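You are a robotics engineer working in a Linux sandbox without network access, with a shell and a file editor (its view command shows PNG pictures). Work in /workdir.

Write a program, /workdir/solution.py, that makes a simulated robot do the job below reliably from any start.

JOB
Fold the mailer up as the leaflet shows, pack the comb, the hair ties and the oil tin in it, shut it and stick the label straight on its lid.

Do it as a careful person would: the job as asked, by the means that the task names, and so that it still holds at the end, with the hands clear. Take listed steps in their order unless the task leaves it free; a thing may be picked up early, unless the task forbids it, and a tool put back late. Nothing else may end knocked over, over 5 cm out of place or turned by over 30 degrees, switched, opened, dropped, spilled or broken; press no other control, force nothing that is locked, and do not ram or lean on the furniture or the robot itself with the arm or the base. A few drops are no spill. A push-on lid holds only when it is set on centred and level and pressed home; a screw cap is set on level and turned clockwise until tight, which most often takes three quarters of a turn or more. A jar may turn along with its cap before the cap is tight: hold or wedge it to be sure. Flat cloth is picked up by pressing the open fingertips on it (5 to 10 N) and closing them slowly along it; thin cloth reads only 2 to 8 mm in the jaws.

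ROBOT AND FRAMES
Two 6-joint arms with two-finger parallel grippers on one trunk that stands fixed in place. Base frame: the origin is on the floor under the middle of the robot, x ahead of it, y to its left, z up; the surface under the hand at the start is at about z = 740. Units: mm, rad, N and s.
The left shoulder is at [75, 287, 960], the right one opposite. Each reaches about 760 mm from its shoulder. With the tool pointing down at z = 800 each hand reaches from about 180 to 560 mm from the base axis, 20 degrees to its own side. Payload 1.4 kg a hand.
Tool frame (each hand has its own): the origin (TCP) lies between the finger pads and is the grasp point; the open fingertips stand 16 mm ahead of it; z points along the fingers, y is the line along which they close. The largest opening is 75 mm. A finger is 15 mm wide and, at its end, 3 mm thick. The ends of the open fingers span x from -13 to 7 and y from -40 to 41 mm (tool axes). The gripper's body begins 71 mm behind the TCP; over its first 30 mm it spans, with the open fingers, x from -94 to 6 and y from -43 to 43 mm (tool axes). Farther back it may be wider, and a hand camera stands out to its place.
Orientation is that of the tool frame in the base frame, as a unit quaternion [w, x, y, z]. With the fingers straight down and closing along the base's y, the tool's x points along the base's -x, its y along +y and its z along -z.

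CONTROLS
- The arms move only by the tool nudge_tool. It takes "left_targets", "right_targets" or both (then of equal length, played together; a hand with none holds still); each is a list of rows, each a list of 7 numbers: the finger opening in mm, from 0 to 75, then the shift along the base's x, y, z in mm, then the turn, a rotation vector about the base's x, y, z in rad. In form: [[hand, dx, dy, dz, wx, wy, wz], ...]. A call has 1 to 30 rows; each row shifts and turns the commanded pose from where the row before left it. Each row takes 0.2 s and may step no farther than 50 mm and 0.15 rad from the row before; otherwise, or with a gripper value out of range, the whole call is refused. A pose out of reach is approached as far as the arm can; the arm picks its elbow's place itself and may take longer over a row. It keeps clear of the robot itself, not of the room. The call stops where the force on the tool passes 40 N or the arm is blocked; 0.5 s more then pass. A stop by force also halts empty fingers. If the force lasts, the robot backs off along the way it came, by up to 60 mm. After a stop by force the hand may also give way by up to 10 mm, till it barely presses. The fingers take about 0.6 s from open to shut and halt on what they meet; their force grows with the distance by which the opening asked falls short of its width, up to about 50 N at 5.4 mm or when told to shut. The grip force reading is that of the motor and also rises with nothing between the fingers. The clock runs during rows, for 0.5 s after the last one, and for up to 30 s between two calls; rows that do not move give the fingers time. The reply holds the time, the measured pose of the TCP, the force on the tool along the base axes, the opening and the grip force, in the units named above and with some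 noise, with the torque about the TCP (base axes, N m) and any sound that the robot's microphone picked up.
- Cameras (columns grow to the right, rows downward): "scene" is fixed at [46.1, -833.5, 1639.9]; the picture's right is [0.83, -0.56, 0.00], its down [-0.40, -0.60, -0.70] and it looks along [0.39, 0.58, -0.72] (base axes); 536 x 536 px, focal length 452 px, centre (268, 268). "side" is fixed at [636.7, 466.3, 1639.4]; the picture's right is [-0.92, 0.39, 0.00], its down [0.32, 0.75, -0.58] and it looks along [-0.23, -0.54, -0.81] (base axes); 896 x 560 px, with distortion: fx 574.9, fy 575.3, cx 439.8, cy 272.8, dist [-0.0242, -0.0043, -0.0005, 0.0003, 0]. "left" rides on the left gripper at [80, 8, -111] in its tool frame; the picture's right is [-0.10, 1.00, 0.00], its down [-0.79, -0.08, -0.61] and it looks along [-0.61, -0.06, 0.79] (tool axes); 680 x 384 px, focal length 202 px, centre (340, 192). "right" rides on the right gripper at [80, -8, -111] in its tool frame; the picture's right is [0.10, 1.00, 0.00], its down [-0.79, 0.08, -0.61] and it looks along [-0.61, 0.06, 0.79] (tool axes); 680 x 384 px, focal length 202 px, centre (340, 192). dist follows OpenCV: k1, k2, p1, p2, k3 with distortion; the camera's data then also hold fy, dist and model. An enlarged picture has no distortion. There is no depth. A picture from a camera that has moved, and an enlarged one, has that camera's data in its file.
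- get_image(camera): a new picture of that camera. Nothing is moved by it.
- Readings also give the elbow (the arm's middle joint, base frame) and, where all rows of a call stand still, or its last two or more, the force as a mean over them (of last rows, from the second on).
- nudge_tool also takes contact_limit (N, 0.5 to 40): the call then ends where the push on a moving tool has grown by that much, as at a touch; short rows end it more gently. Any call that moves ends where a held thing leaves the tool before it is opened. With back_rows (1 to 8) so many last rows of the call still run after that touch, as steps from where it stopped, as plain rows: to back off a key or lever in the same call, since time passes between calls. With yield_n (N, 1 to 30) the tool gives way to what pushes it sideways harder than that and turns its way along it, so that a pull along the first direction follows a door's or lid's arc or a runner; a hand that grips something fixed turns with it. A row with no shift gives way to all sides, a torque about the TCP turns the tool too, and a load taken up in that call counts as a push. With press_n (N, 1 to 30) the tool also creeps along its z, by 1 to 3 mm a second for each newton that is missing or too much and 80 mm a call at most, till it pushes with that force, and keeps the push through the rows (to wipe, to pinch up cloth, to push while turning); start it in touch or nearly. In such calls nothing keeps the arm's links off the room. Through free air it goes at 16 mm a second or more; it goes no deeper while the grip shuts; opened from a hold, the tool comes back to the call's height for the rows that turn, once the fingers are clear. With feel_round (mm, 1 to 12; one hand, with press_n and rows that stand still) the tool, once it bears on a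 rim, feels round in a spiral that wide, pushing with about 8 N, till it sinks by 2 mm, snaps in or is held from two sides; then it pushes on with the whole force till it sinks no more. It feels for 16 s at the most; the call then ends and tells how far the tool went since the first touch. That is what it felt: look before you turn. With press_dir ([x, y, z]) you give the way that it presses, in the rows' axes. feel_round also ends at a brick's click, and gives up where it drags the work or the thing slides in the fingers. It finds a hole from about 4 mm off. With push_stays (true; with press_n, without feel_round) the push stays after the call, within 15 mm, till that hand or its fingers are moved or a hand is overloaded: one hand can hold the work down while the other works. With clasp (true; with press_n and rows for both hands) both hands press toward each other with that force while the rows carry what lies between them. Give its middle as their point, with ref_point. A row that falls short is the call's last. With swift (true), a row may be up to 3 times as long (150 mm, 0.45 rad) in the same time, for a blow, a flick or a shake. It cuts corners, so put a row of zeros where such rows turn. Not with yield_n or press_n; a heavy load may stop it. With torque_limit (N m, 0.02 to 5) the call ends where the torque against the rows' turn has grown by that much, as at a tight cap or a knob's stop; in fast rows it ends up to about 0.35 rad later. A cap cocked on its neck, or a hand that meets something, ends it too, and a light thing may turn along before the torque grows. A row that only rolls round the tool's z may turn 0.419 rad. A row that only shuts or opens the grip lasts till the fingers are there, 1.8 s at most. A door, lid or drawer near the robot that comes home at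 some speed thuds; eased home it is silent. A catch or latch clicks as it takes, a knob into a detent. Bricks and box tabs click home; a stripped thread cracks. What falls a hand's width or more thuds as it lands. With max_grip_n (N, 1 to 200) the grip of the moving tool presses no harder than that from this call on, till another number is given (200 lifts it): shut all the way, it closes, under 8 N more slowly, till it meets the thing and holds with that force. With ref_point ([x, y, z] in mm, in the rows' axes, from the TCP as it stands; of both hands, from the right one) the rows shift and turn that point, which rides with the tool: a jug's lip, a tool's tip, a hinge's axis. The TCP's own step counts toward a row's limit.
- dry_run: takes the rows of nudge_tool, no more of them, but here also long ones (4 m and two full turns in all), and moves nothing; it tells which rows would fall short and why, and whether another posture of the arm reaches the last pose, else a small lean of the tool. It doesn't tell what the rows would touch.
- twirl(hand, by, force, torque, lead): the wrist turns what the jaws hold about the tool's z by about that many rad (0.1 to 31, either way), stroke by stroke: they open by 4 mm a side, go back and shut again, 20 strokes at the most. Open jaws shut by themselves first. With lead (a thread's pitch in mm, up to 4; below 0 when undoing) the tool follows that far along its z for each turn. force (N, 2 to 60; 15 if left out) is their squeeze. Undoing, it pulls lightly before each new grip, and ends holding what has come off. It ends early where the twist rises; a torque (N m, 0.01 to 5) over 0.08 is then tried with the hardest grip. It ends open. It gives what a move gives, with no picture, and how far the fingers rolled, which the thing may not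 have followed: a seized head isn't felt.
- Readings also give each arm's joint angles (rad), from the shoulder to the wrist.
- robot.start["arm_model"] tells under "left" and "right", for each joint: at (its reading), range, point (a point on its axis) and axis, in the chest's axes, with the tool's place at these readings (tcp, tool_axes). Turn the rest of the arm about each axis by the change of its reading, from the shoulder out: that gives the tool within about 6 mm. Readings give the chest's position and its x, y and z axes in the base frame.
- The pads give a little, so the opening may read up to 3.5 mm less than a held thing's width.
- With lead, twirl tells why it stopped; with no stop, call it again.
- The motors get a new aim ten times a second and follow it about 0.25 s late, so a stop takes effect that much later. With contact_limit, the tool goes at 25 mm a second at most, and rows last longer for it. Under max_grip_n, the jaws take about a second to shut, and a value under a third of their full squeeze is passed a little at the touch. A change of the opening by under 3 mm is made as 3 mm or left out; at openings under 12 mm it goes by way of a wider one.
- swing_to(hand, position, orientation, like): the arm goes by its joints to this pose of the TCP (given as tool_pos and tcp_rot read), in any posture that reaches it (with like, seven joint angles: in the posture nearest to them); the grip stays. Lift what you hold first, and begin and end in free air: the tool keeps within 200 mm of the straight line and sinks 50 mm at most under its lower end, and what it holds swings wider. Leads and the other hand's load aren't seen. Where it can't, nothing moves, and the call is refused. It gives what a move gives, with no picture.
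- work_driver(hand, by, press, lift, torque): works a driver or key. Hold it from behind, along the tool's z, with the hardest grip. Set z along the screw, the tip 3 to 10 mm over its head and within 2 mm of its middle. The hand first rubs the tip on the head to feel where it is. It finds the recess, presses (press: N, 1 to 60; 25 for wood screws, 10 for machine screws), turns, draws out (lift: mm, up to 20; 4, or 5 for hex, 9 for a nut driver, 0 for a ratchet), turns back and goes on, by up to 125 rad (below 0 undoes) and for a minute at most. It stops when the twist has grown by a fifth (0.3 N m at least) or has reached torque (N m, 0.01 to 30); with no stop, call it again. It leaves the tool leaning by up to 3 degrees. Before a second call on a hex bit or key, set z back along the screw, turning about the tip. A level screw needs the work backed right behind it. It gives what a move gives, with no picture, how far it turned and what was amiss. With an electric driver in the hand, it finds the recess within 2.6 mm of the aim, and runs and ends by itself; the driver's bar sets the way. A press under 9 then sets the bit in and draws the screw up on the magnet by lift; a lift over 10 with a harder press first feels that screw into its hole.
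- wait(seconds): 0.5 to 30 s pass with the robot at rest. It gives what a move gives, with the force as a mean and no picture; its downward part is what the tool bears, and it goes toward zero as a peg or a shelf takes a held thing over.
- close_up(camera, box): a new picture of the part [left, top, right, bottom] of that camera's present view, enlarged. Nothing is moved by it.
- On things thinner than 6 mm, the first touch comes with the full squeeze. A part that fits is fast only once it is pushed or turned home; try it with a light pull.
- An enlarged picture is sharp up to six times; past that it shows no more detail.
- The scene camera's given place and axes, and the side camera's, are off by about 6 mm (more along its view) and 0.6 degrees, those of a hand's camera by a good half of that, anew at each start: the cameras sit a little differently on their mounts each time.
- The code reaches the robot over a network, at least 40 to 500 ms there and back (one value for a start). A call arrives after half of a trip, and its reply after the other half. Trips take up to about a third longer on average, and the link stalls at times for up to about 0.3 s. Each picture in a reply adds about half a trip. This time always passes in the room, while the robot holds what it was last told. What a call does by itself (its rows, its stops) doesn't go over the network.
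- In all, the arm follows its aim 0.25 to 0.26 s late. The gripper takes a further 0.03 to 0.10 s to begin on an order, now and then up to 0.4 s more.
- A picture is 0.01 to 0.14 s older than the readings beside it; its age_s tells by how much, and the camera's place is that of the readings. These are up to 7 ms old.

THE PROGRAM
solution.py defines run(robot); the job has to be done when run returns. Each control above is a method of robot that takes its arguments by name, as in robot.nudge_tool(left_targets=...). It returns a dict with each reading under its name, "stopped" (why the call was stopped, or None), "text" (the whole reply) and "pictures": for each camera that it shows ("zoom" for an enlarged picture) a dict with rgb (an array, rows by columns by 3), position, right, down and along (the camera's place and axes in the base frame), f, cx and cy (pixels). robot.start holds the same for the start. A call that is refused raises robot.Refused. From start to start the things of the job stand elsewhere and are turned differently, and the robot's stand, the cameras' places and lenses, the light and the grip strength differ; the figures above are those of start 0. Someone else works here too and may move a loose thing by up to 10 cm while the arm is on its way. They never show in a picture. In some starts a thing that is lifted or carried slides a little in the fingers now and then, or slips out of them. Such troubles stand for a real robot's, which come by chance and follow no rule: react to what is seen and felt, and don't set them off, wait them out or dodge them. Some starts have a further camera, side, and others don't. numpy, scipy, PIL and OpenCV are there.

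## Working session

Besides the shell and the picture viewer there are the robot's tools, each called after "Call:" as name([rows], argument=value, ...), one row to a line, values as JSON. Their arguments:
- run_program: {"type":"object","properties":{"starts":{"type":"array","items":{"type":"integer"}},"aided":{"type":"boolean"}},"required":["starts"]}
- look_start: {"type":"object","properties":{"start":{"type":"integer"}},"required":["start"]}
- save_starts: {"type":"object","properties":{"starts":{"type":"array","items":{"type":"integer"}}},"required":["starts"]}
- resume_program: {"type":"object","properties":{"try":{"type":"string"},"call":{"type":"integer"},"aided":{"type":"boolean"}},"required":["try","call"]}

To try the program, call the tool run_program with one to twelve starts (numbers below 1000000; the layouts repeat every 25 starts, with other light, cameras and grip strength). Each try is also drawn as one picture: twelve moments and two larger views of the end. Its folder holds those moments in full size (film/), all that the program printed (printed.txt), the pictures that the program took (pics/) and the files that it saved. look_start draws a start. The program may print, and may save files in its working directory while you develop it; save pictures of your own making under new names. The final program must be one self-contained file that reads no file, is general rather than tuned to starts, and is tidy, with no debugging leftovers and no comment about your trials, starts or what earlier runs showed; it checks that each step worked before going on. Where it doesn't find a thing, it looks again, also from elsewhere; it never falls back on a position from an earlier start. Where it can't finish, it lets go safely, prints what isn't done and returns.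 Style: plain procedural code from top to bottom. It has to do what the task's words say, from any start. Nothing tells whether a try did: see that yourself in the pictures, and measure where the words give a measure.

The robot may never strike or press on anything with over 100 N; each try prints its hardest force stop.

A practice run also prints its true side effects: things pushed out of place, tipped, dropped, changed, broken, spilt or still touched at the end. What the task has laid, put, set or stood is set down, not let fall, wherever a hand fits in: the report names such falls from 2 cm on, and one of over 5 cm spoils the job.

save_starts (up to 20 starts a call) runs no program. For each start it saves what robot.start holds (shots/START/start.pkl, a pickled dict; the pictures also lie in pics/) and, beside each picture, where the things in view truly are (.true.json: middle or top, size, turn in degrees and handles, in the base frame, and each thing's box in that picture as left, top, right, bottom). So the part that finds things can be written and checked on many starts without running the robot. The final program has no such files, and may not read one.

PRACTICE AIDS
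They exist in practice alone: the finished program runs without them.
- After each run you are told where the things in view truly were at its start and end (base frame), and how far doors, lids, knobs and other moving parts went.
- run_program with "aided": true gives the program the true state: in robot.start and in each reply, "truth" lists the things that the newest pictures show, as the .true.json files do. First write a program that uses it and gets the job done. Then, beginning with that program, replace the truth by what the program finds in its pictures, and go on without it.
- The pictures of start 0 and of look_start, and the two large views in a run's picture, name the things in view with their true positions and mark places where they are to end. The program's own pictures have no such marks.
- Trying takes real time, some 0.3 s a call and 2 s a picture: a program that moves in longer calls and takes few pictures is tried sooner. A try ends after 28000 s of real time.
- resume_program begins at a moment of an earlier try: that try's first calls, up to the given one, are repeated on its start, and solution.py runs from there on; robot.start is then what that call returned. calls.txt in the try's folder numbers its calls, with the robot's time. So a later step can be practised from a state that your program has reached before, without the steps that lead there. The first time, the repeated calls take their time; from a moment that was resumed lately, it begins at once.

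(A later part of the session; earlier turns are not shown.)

Call:
run_program(starts=[100,108,109,113], aided=true)

```text
start 100: the program ran to its end; ended at 386 s after 262 calls; force stops 0; side effects: none; picture: runs/073_start100/film.png
truly, at the start (base frame, mm): mailer middle [277.0, -119.0, 741.0], turned -109.0 degrees; comb middle [609.0, -22.0, 748.0], turned -86.0 degrees; mailer inside top [281.0, -120.0, 743.0], turned -109.0 degrees; hair ties middle [272.0, 241.0, 748.0], turned -31.0 degrees; oil tin middle [508.0, 249.0, 749.0], turned 157.0 degrees; label middle [471.0, -350.0, 815.0], turned -115.0 degrees; mailer left inner wall middle [343.0, 72.0, 741.0], turned to 0.0 degrees (shut 90.0, open 0.0); mailer left wall top middle [332.0, 39.0, 741.0], turned to 0.0 degrees (shut 90.0, open 0.0); mailer left outer wall middle [320.0, 5.0, 741.0], turned to -0.0 degrees (shut 90.0, open 0.0); mailer left front ear middle [231.0, 25.0, 741.0], turned to -0.0 degrees (shut 90.0, open 0.0); mailer left back ear middle [402.0, -34.0, 741.0], turned to 0.0 degrees (shut 90.0, open 0.0); mailer right outer wall middle [234.0, -243.0, 741.0], turned to -0.0 degrees (shut 90.0, open 0.0); mailer right back ear middle [322.0, -263.0, 741.0], turned to 0.0 degrees (shut 90.0, open 0.0); mailer back wall middle [363.0, -149.0, 741.0], turned to -0.0 degrees (shut 90.0, open 0.0); mailer right wall top middle [222.0, -277.0, 741.0], turned to 0.0 degrees (shut 90.0, open 0.0); mailer right front ear middle [152.0, -204.0, 741.0], turned to -0.0 degrees (shut 90.0, open 0.0)
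truly, at the end (base frame, mm): mailer middle [366.0, 44.0, 742.0], turned -56.0 degrees; comb middle [563.0, 442.0, 748.0], turned 9.0 degrees; mailer inside top [370.0, 47.0, 743.0], turned -56.0 degrees; hair ties middle [353.0, 447.0, 748.0], turned 8.0 degrees; oil tin middle [444.0, 446.0, 749.0], turned 173.0 degrees; label middle [471.0, -350.0, 815.0], turned -115.0 degrees; mailer front wall middle [317.0, 11.0, 774.0], turned to 88.6 degrees (shut 90.0, open 0.0); mailer right front ear middle [379.0, -93.0, 772.0], turned to -14.8 degrees (shut 90.0, open 0.0); mailer left front ear middle [244.0, 106.0, 772.0], turned to -14.8 degrees (shut 90.0, open 0.0); mailer right outer wall middle [440.0, -64.0, 742.0], turned to 0.2 degrees (shut 90.0, open 0.0); mailer back wall middle [442.0, 96.0, 742.0], turned to -0.0 degrees (shut 90.0, open 0.0); mailer right wall top middle [460.0, -94.0, 742.0], turned to 0.0 degrees (shut 90.0, open 0.0); mailer left outer wall middle [293.0, 153.0, 742.0], turned to 0.1 degrees (shut 90.0, open 0.0); mailer right back ear middle [509.0, -5.0, 742.0], turned to 0.2 degrees (shut 90.0, open 0.0); mailer right inner wall middle [480.0, -123.0, 742.0], turned to -0.0 degrees (shut 90.0, open 0.0); mailer left wall top middle [273.0, 182.0, 742.0], turned to 0.1 degrees (shut 90.0, open 0.0)
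truly, parts that move: mailer left inner wall turns from 90 (shut) to 0 (open) degrees: 0 at the start, 0 to 0 on the way, -0 at the end; mailer left wall top turns from 90 (shut) to 0 (open) degrees: 0 at the start, 0 to 0.1 on the way, 0.1 at the end; mailer left outer wall turns from 90 (shut) to 0 (open) degrees: -0 at the start, -0 to 0.1 on the way, 0.1 at the end; mailer left front ear turns from 90 (shut) to 0 (open) degrees: -0 at the start, -31.3 to -0 on the way, -14.8 at the end; mailer left back ear turns from 90 (shut) to 0 (open) degrees: 0 at the start, -0.1 to 0.4 on the way, 0.4 at the end; mailer right outer wall turns from 90 (shut) to 0 (open) degrees: -0 at the start, -0 to 0.4 on the way, 0.2 at the end; mailer right back ear turns from 90 (shut) to 0 (open) degrees: 0 at the start, -0.1 to 0.2 on the way, 0.2 at the end; mailer back wall turns from 90 (shut) to 0 (open) degrees: -0 at the start, -0.2 to -0 on the way, -0 at the end

start 108: the program ran to its end; ended at 136 s after 82 calls; force stops 0; side effects: none; picture: runs/073_start108/film.png
truly, at the start (base frame, mm): mailer middle [292.0, -73.0, 741.0], turned -53.0 degrees; comb middle [252.0, 272.0, 748.0], turned -11.0 degrees; mailer inside top [296.0, -70.0, 743.0], turned -53.0 degrees; hair ties middle [445.0, 343.0, 748.0], turned -72.0 degrees; oil tin middle [319.0, 370.0, 749.0], turned 65.0 degrees; label middle [487.0, -290.0, 815.0], turned -102.0 degrees; mailer left lid wing middle [371.0, 126.0, 741.0], turned to 0.0 degrees (shut 90.0, open 0.0); label feeder middle [529.0, -299.0, 777.0], turned -102.0 degrees; mailer left back ear middle [291.0, 79.0, 741.0], turned to 0.0 degrees (shut 90.0, open 0.0); mailer tuck flap middle [506.0,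 89.0, 741.0], turned to -0.0 degrees (shut 90.0, open 0.0); mailer right inner wall middle [414.0, -234.0, 741.0], turned to 0.0 degrees (shut 90.0, open 0.0); mailer right front ear middle [293.0, -224.0, 741.0], turned to -0.0 degrees (shut 90.0, open 0.0); mailer lid middle [437.0, 37.0, 741.0], turned to -0.0 degrees (shut 90.0, open 0.0); mailer right wall top middle [393.0, -206.0, 741.0], turned to 0.0 degrees (shut 90.0, open 0.0); mailer left inner wall middle [171.0, 89.0, 741.0], turned to 0.0 degrees (shut 90.0, open 0.0); mailer left wall top middle [192.0, 61.0, 741.0], turned to 0.0 degrees (shut 90.0, open 0.0)
truly, at the end (base frame, mm): mailer middle [292.0, -73.0, 741.0], turned -53.0 degrees; comb middle [428.0, 456.0, 748.0], turned 11.0 degrees; mailer inside top [296.0, -70.0, 743.0], turned -53.0 degrees; hair ties middle [445.0, 343.0, 748.0], turned -72.0 degrees; oil tin middle [319.0, 370.0, 749.0], turned 65.0 degrees; label middle [487.0, -290.0, 815.0], turned -102.0 degrees; mailer right front ear middle [293.0, -224.0, 741.0], turned to -0.0 degrees (shut 90.0, open 0.0); mailer right wall top middle [393.0, -206.0, 741.0], turned to 0.0 degrees (shut 90.0, open 0.0); mailer right inner wall middle [414.0, -234.0, 741.0], turned to 0.0 degrees (shut 90.0, open 0.0); mailer right outer wall middle [371.0, -177.0, 741.0], turned to -0.0 degrees (shut 90.0, open 0.0); mailer front wall middle [220.0, -128.0, 741.0], turned to 0.0 degrees (shut 90.0, open 0.0); label feeder middle [529.0, -299.0, 777.0], turned -102.0 degrees; mailer right back ear middle [437.0, -115.0, 741.0], turned to 0.0 degrees (shut 90.0, open 0.0); mailer left lid wing middle [371.0, 126.0, 741.0], turned to 0.0 degrees (shut 90.0, open 0.0); mailer back wall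 middle [366.0, -17.0, 741.0], turned to -0.0 degrees (shut 90.0, open 0.0); mailer tuck flap middle [506.0, 89.0, 741.0], turned to -0.0 degrees (shut 90.0, open 0.0)
truly, parts that move: mailer left lid wing turns from 90 (shut) to 0 (open) degrees: 0 at the start, 0 to 0 on the way, 0 at the end; mailer left back ear turns from 90 (shut) to 0 (open) degrees: 0 at the start, 0 to 0 on the way, 0 at the end; mailer tuck flap turns from 90 (shut) to 0 (open) degrees: -0 at the start, -0 to -0 on the way, -0 at the end; mailer right inner wall turns from 90 (shut) to 0 (open) degrees: 0 at the start, 0 to 0 on the way, 0 at the end; mailer right front ear turns from 90 (shut) to 0 (open) degrees: -0 at the start, -0 to -0 on the way, -0 at the end; mailer lid turns from 90 (shut) to 0 (open) degrees: -0 at the start, -0 to -0 on the way, -0 at the end; mailer right wall top turns from 90 (shut) to 0 (open) degrees: 0 at the start, 0 to 0 on the way, 0 at the end; mailer left inner wall turns from 90 (shut) to 0 (open) degrees: 0 at the start, 0 to 0 on the way, 0 at the end

start 109: the program ran to its end; ended at 228 s after 189 calls; force stops 0; side effects: none; picture: runs/073_start109/film.png
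truly, at the start (base frame, mm): mailer middle [404.0, -16.0, 741.0], turned 54.0 degrees; comb middle [534.0, 287.0, 748.0], turned 29.0 degrees; mailer inside top [401.0, -14.0, 743.0], turned 54.0 degrees; hair ties middle [685.0, 111.0, 748.0], turned -109.0 degrees; oil tin middle [349.0, 300.0, 749.0], turned -69.0 degrees; label middle [373.0, -297.0, 815.0], turned -101.0 degrees; mailer right lid wing middle [324.0, 182.0, 741.0], turned to 0.0 degrees (shut 90.0, open 0.0); mailer right back ear middle [404.0, 135.0, 741.0], turned to 0.0 degrees (shut 90.0, open 0.0); mailer lid middle [258.0, 92.0, 741.0], turned to -0.0 degrees (shut 90.0, open 0.0); mailer left back ear middle [260.0, -60.0, 741.0], turned to 0.0 degrees (shut 90.0, open 0.0); mailer back wall middle [331.0, 39.0, 741.0], turned to -0.0 degrees (shut 90.0, open 0.0); mailer left outer wall middle [327.0, -121.0, 741.0], turned to -0.0 degrees (shut 90.0, open 0.0); mailer left wall top middle [305.0, -150.0, 741.0], turned to 0.0 degrees (shut 90.0, open 0.0); mailer tuck flap middle [189.0, 143.0, 741.0], turned to -0.0 degrees (shut 90.0, open 0.0); mailer right outer wall middle [482.0, 89.0, 741.0], turned to -0.0 degrees (shut 90.0, open 0.0); mailer left lid wing middle [192.0, 3.0, 741.0], turned to 0.0 degrees (shut 90.0, open 0.0)
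truly, at the end (base frame, mm): mailer middle [393.0, -16.0, 742.0], turned 57.0 degrees; comb middle [563.0, 449.0, 748.0], turned 9.0 degrees; mailer inside top [390.0, -14.0, 743.0], turned 57.0 degrees; hair ties middle [685.0, 111.0, 748.0], turned -109.0 degrees; oil tin middle [440.0, 450.0, 749.0], turned -58.0 degrees; label middle [373.0, -297.0, 815.0], turned -101.0 degrees; mailer right inner wall middle [504.0, 153.0, 742.0], turned to -0.0 degrees (shut 90.0, open 0.0); mailer right wall top middle [485.0, 123.0, 742.0], turned to -0.0 degrees (shut 90.0, open 0.0); mailer right front ear middle [535.0, 36.0, 742.0], turned to 0.0 degrees (shut 90.0, open 0.0); mailer right outer wall middle [465.0, 93.0, 742.0], turned to 0.0 degrees (shut 90.0, open 0.0); mailer right back ear middle [384.0, 135.0, 742.0], turned to 0.0 degrees (shut 90.0, open 0.0); label feeder middle [416.0, -305.0, 777.0], turned -101.0 degrees; mailer front wall middle [470.0, -66.0, 742.0], turned to 0.0 degrees (shut 90.0, open 0.0); mailer left inner wall middle [282.0, -185.0, 742.0], turned to -0.0 degrees (shut 90.0, open 0.0); mailer left wall top middle [302.0, -156.0, 742.0], turned to -0.0 degrees (shut 90.0, open 0.0); mailer right lid wing middle [302.0, 176.0, 742.0], turned to 0.0 degrees (shut 90.0, open 0.0)
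truly, parts that move: mailer right lid wing turns from 90 (shut) to 0 (open) degrees: 0 at the start, 0 to 0 on the way, 0 at the end; mailer right back ear turns from 90 (shut) to 0 (open) degrees: 0 at the start, 0 to 0 on the way, 0 at the end; mailer lid turns from 90 (shut) to 0 (open) degrees: -0 at the start, -0 to -0 on the way, -0 at the end; mailer left back ear turns from 90 (shut) to 0 (open) degrees: 0 at the start, 0 to 0 on the way, 0 at the end; mailer back wall turns from 90 (shut) to 0 (open) degrees: -0 at the start, -0 to -0 on the way, -0 at the end; mailer left outer wall turns from 90 (shut) to 0 (open) degrees: -0 at the start, -0 to -0 on the way, 0 at the end; mailer left wall top turns from 90 (shut) to 0 (open) degrees: 0 at the start, 0 to 0 on the way, -0 at the end; mailer tuck flap turns from 90 (shut) to 0 (open) degrees: -0 at the start, -0 to -0 on the way, -0 at the end

start 113: the program ran to its end; ended at 367 s after 217 calls; force stops 0; side effects: none; picture: runs/073_start113/film.png
truly, at the start (base frame, mm): mailer middle [308.0, 137.0, 741.0], turned -122.0 degrees; comb middle [667.0, 275.0, 748.0], turned -27.0 degrees; mailer inside top [311.0, 135.0, 743.0], turned -122.0 degrees; hair ties middle [625.0, 391.0, 748.0], turned 176.0 degrees; oil tin middle [351.0, 429.0, 749.0], turned -60.0 degrees; label middle [506.0, -213.0, 815.0], turned -126.0 degrees; mailer right outer wall middle [237.0, 26.0, 741.0], turned to -0.0 degrees (shut 90.0, open 0.0); mailer right wall top middle [218.0, -4.0, 741.0], turned to 0.0 degrees (shut 90.0, open 0.0); mailer right back ear middle [319.0, -14.0, 741.0], turned to 0.0 degrees (shut 90.0, open 0.0); mailer right inner wall middle [199.0, -34.0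, 741.0], turned to 0.0 degrees (shut 90.0, open 0.0); mailer right front ear middle [166.0, 83.0, 741.0], turned to -0.0 degrees (shut 90.0, open 0.0); mailer left front ear middle [297.0, 288.0, 741.0], turned to -0.0 degrees (shut 90.0, open 0.0); mailer back wall middle [385.0, 88.0, 741.0], turned to -0.0 degrees (shut 90.0, open 0.0); mailer right lid wing middle [401.0, -55.0, 741.0], turned to 0.0 degrees (shut 90.0, open 0.0); mailer front wall middle [231.0, 186.0, 741.0], turned to 0.0 degrees (shut 90.0, open 0.0); mailer left outer wall middle [378.0, 247.0, 741.0], turned to -0.0 degrees (shut 90.0, open 0.0)
truly, at the end (base frame, mm): mailer middle [356.0, 88.0, 742.0], turned -55.0 degrees; comb middle [578.0, 448.0, 748.0], turned 9.0 degrees; mailer inside top [360.0, 90.0, 743.0], turned -55.0 degrees; hair ties middle [444.0, 448.0, 748.0], turned -171.0 degrees; oil tin middle [351.0, 429.0, 749.0], turned -60.0 degrees; label middle [506.0, -213.0, 815.0], turned -126.0 degrees; mailer front wall middle [308.0, 53.0, 774.0], turned to 88.5 degrees (shut 90.0, open 0.0); mailer right front ear middle [372.0, -49.0, 772.0], turned to -14.1 degrees (shut 90.0, open 0.0); mailer left front ear middle [232.0, 148.0, 772.0], turned to -14.1 degrees (shut 90.0, open 0.0); mailer right outer wall middle [432.0, -19.0, 742.0], turned to 0.1 degrees (shut 90.0, open 0.0); mailer right wall top middle [453.0, -48.0, 742.0], turned to 0.1 degrees (shut 90.0, open 0.0); mailer back wall middle [431.0, 141.0, 742.0], turned to 0.0 degrees (shut 90.0, open 0.0); mailer left outer wall middle [280.0, 195.0, 742.0], turned to 0.1 degrees (shut 90.0, open 0.0); mailer right back ear middle [500.0, 42.0, 742.0], turned to 0.1 degrees (shut 90.0, open 0.0); mailer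 right inner wall middle [474.0, -77.0, 742.0], turned to 0.0 degrees (shut 90.0, open 0.0); mailer left wall top middle [259.0, 224.0, 742.0], turned to 0.0 degrees (shut 90.0, open 0.0)
truly, parts that move: mailer right outer wall turns from 90 (shut) to 0 (open) degrees: -0 at the start, -0 to 0.2 on the way, 0.1 at the end; mailer right wall top turns from 90 (shut) to 0 (open) degrees: 0 at the start, 0 to 0.1 on the way, 0.1 at the end; mailer right back ear turns from 90 (shut) to 0 (open) degrees: 0 at the start, 0 to 0.1 on the way, 0.1 at the end; mailer right inner wall turns from 90 (shut) to 0 (open) degrees: 0 at the start, 0 to 0 on the way, 0 at the end; mailer right front ear turns from 90 (shut) to 0 (open) degrees: -0 at the start, -29.9 to 0.2 on the way, -14.1 at the end; mailer left front ear turns from 90 (shut) to 0 (open) degrees: -0 at the start, -29.9 to -0 on the way, -14.1 at the end; mailer back wall turns from 90 (shut) to 0 (open) degrees: -0 at the start, -0 to -0 on the way, 0 at the end; mailer right lid wing turns from 90 (shut) to 0 (open) degrees: 0 at the start, 0 to 0.1 on the way, 0 at the end
```

```bash
cd /workdir && ls && ls runs | tail -8 && cat opt.json && wc -l dev/*.py && for s in 108 109; do echo == $s; cat runs/073_start$s/out.txt | cut -c1-260 | tail -60; done
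```

```text
__pycache__
dev
old
opt.json
pics
runs
shots
solution.py
start0
tools
view
071_start0
071_start13
071_start3
071_start9
073_start100
073_start108
073_start109
073_start113
{"halt":1,"stop":"the back wall"}
   55 dev/box.py
   25 dev/cal.py
    2 dev/cal22.py
   49 dev/dbg.py
   39 dev/goods.py
  109 dev/j1.py
  197 dev/j2.py
   87 dev/j3.py
   51 dev/kin.py
   18 dev/main.py
  229 dev/mot.py
  112 dev/see.py
  151 dev/vis.py
 1124 total
== 108
0/0 MARK finding the things cpu 0 13:40:31
6/6 blank [292.8 -75.1] -52.0 [('scene', 214, [289.0, -74.0]), ('right', 161, [283.0, -79.0]), ('left', 169, [289.0, -63.0]), ('side', 84, [289.0, -70.0])]
10/6 FOUND label [ 487.4 -291.8] 77 mis 3.7 err [  2   1 179] pic 8
48/95 sight 152 0.8
48/95 sight 165 1.0
48/95 sight 134 0.9
48/95 sight 116 0.8
48/95 sight 193 0.9
48/95 sight 155 0.9
48/95 sight 138 0.9
48/95 sight 106 1.0
48/95 sight 120 0.9
48/95 sight 170 0.9
48/95 sight 161 1.0
48/95 sight 129 1.0
48/95 sight 122 0.8
48/95 sight 210 0.8
48/95 sight 161 0.9
48/95 sight 151 0.9
48/95 sight 167 1.0
48/95 sight 129 1.0
48/95 cal [ 4.4 -4.6 -0.4] [-0.1  1.   0.6 -1.8 -2.3  2.  -0.7  3.5  0.5  0.5 -1.4  0.  -2.1 -1.  -2.9  0.2 -0.4 -0.2] [-0.8  1.3  0.6 -0.6 -1.5  1.5  0.4 -3.2 -1.4 -0.3 -1.6 -0.1  2.5  3.2  3.9  0.  -0.  -0.1] [0.4 0.5 0.1 0.7 0.5 0.8 1.  0.5 0.7 0.6 0.4 0.7 
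48/95 sight 153 0.8
48/95 sight 165 1.0
48/95 sight 135 0.9
48/95 sight 117 0.8
48/95 sight 193 0.9
48/95 sight 155 0.9
48/95 sight 138 0.9
48/95 sight 106 1.0
48/95 sight 121 0.9
48/95 sight 170 0.9
48/95 sight 161 1.0
48/95 sight 128 1.0
48/95 sight 121 0.8
48/95 sight 211 0.8
48/95 sight 161 0.9
48/95 sight 152 1.0
48/95 sight 167 1.0
48/95 sight 129 1.0
48/95 cal [ 0.1 -0.3 -0. ] [-0.1  1.   0.6 -1.8 -2.3  2.  -0.4  3.3  0.5  0.5 -1.5  0.  -2.  -1.  -2.8  0.2 -0.4 -0.2] [-0.8  1.3  0.6 -0.6 -1.5  1.5  0.4 -3.3 -1.4 -0.3 -1.6 -0.1  2.5  3.2  3.9  0.  -0.  -0.1] [0.4 0.5 0.1 0.7 0.5 0.8 1.  0.5 0.7 0.5 0.4 0.6 
48/95 sight 219 0.9
48/95 sight 88 1.0
48/95 views 18 frame off [-2  0  1]
52/95 LOOK1 scrilesi r8 n642 s0.90 b0.9 mv [0 0 0] err [0 0 0] 
56/95 FOUND label [ 485.1 -293.3] -103 mis 0.4 err [ 0 -1  0] pic 36
60/95 FOUND comb [255.2 268.5] 169 mis 7.6 err [  -1   -2 -180] pic 40
64/95 FOUND hair ties [449.  337.6] 107 mis 4.1 err [  2  -2 179] pic 44
68/95 FOUND oil tin [321.2 366.8] 143 mis 4.0 err [-3  3 78] pic 48
68/95 MARK putting the goods aside cpu 7 13:42:50
73/112 FOUND comb [253.2 272. ] 168 mis 0.8 err [ -4   1 179] pic 52
78/126 got comb l [-300  177    7] e [1 2 0] F [ 1  2 -1] w 39.2 o [5 1 7] B [0 0 0] 
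81/134 set comb l [-341  429    9] e [ 0 -1  3] F [ 0 -1  3] w 39.2 o [5 1 7] B [0 0 0] 
82/136 IK short left 28.5 [441.  456.  836.5] [-19.7  67.6  37.4  86.3  94.8 -11.4]
82/136 FAILED putting the goods aside the left hand cannot reach its work ['clear_table', 'park', 'put_aside', 'rise', 'move', 'insist']
== 109
50/83 sight 110 0.8
50/83 sight 122 0.8
50/83 sight 190 0.9
50/83 sight 157 0.9
50/83 sight 131 0.9
50/83 sight 134 0.9
50/83 sight 129 1.0
50/83 sight 167 0.8
50/83 sight 159 0.9
50/83 sight 158 0.9
50/83 sight 76 0.6
50/83 sight 210 0.8
50/83 sight 159 0.9
50/83 sight 124 0.9
50/83 sight 155 0.9
50/83 sight 104 0.8
50/83 cal [0.1 0.6 0. ] [-0.7  1.   0.8  0.1  0.4 -1.4  0.8 -2.6  2.5  0.2 -0.9  0.1  1.3  3.7  4.  -0.3 -0.1 -0.1] [ 1.3  0.4  0.2 -1.2  2.3  0.4 -0.8  2.6 -1.  -0.1 -0.7  0.1 -3.8  2.9 -3.3  0.2 -0.1  0. ] [0.5 0.4 0.8 0.6 0.3 0.5 0.6 0.6 0.7 0.4 0.4 0.4 0.5
50/83 sight 179 0.9
50/83 sight 52 0.7
50/83 views 18 frame off [-4 -4  0]
54/83 LOOK1 scrilesi r8 n547 s0.80 b1.1 mv [0 0 0] err [0 0 0] 
58/83 FOUND label [ 375.2 -292.4] -101 mis 1.0 err [0 1 0] pic 36
63/89 FOUND comb [530.6 292.4] 30 mis 2.9 err [0 0 1] pic 40
67/89 FOUND hair ties [682.2 120.6] 72 mis 6.0 err [  -2   -1 -180] pic 44
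71/89 FOUND oil tin [342.9 303.1] 63 mis 6.5 err [  0  -3 132] pic 48
71/89 MARK putting the goods aside cpu 7 13:42:30
76/95 FOUND oil tin [341.4 297.4] 116 mis 1.5 err [   5   -7 -175] pic 52
81/106 got oil tin l [217 227   8] e [1 0 1] F [ 1 -1  0] w 51.4 o [ 0 -1  2] B [0 0 0] 
84/111 set oil tin l [397 246   7] e [-2  2  1] F [-2  0  3] w 51.4 o [ 1 -2  2] B [0 0 0] 
90/114 FOUND oil tin [433.9 451.4] 27 mis 0.6 err [ 2 -3 84] pic 56
95/118 FOUND comb [529.9 291.9] 30 mis 0.8 err [-1 -1  0] pic 60
100/130 got comb l [317  76   4] e [-5  4 -3] F [1 0 3] w 39.2 o [ 0 -2  2] B [0 0 0] 
103/135 set comb l [468 150   4] e [-1  4 -2] F [-1  1  3] w 39.2 o [ 1 -3  3] B [0 0 0] 
109/138 FOUND comb [555.9 456.1] 11 mis 0.6 err [-2  1  1] pic 64
110/145 RESYNC 10.2
116/147 FOUND hair ties [684.2 117.4] 72 mis 0.6 err [   0    1 -180] pic 68
116/147 draw 109 l [ 269 -154   66] e [-1 -3  5] F [ 0  2 -1] w 0.0 o [ 1 -2  2] B [0 0 0] 
118/154 drawn l [230 -34   3] e [ -2  12 -13] F [ 1 -4  1] w 0.0 o [ 1 -3  3] B [-6  9  3] 
124/156 FOUND hair ties [685.5 114.9] 71 mis 1.8 err [  2   3 180] pic 72
129/161 FOUND hair ties [684.2 117.5] 71 mis 0.6 err [  0   1 180] pic 76
129/161 draw 109 l [ 265 -156   60] e [-2  0 -1] F [-1  5  1] w 0.0 o [ 1 -3  3] B [-6  9  3] 
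131/168 drawn l [227 -41   2] e [ -4  11 -14] F [ 1 -4  0] w 0.0 o [ 1 -3  2] B [-6  9  3] 
137/170 FOUND hair ties [685.  113.9] 71 mis 1.9 err [  3   3 179] pic 80
142/175 FOUND hair ties [684.4 117.3] 72 mis 0.7 err [   0    2 -180] pic 84
142/175 draw 109 l [ 264 -156   59] e [-1  1 -2] F [-1  5  1] w 0.0 o [ 1 -3  3] B [-6  9  3] 
144/182 drawn l [224 -41   1] e [ -6  12 -15] F [ 1 -4  1] w 0.0 o [ 1 -3  3] B [-6  9  3] 
150/184 FOUND hair ties [685.4 115.6] 71 mis 1.8 err [  2   3 180] pic 88
155/190 FOUND hair ties [684.1 117.7] 71 mis 0.7 err [   0    1 -180] pic 92
155/190 draw 109 l [ 264 -154   60] e [-3  2 -1] F [-2  4  1] w 0.0 o [ 1 -2  3] B [-6  9  3] 
157/196 drawn l [226 -40   1] e [ -6  12 -15] F [ 1 -4  0] w 0.0 o [ 1 -2  3] B [-6  9  3] 
163/199 FOUND hair ties [685.6 114.8] 71 mis 1.9 err [  2   4 180] pic 96
168/204 FOUND hair ties [684.6 117.4] 71 mis 0.5 err [   0    2 -180] pic 100
168/204 draw 109 l [ 265 -156   59] e [-2  1 -2] F [-2  5  1] w 0.0 o [ 1 -2  3] B [-6  9  3] 
170/211 drawn l [227 -39   0] e [ -4  14 -16] F [ 1 -4  1] w 0.0 o [ 1 -3  2] B [-6  9  3] 
176/213 FOUND hair ties [685.  114.4] 71 mis 2.0 err [  3   3 180] pic 104
181/218 FOUND hair ties [684.5 117.2] 71 mis 0.6 err [   0    2 -180] pic 108
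181/218 draw 109 l [ 264 -156   60] e [-2  1 -1] F [-2  5  2] w 0.0 o [ 1 -3  2] B [-6  9  3] 
183/225 drawn l [224 -40   2] e [ -6  12 -14] F [ 2 -5  1] w 0.0 o [ 1 -3  2] B [-6  9  3] 
189/227 FOUND hair ties [685.4 114.1] 71 mis 2.1 err [  3   4 179] pic 112
189/227 FAILED putting the goods aside the hair ties is in the way ['clear_table', 'park', 'insist']
```

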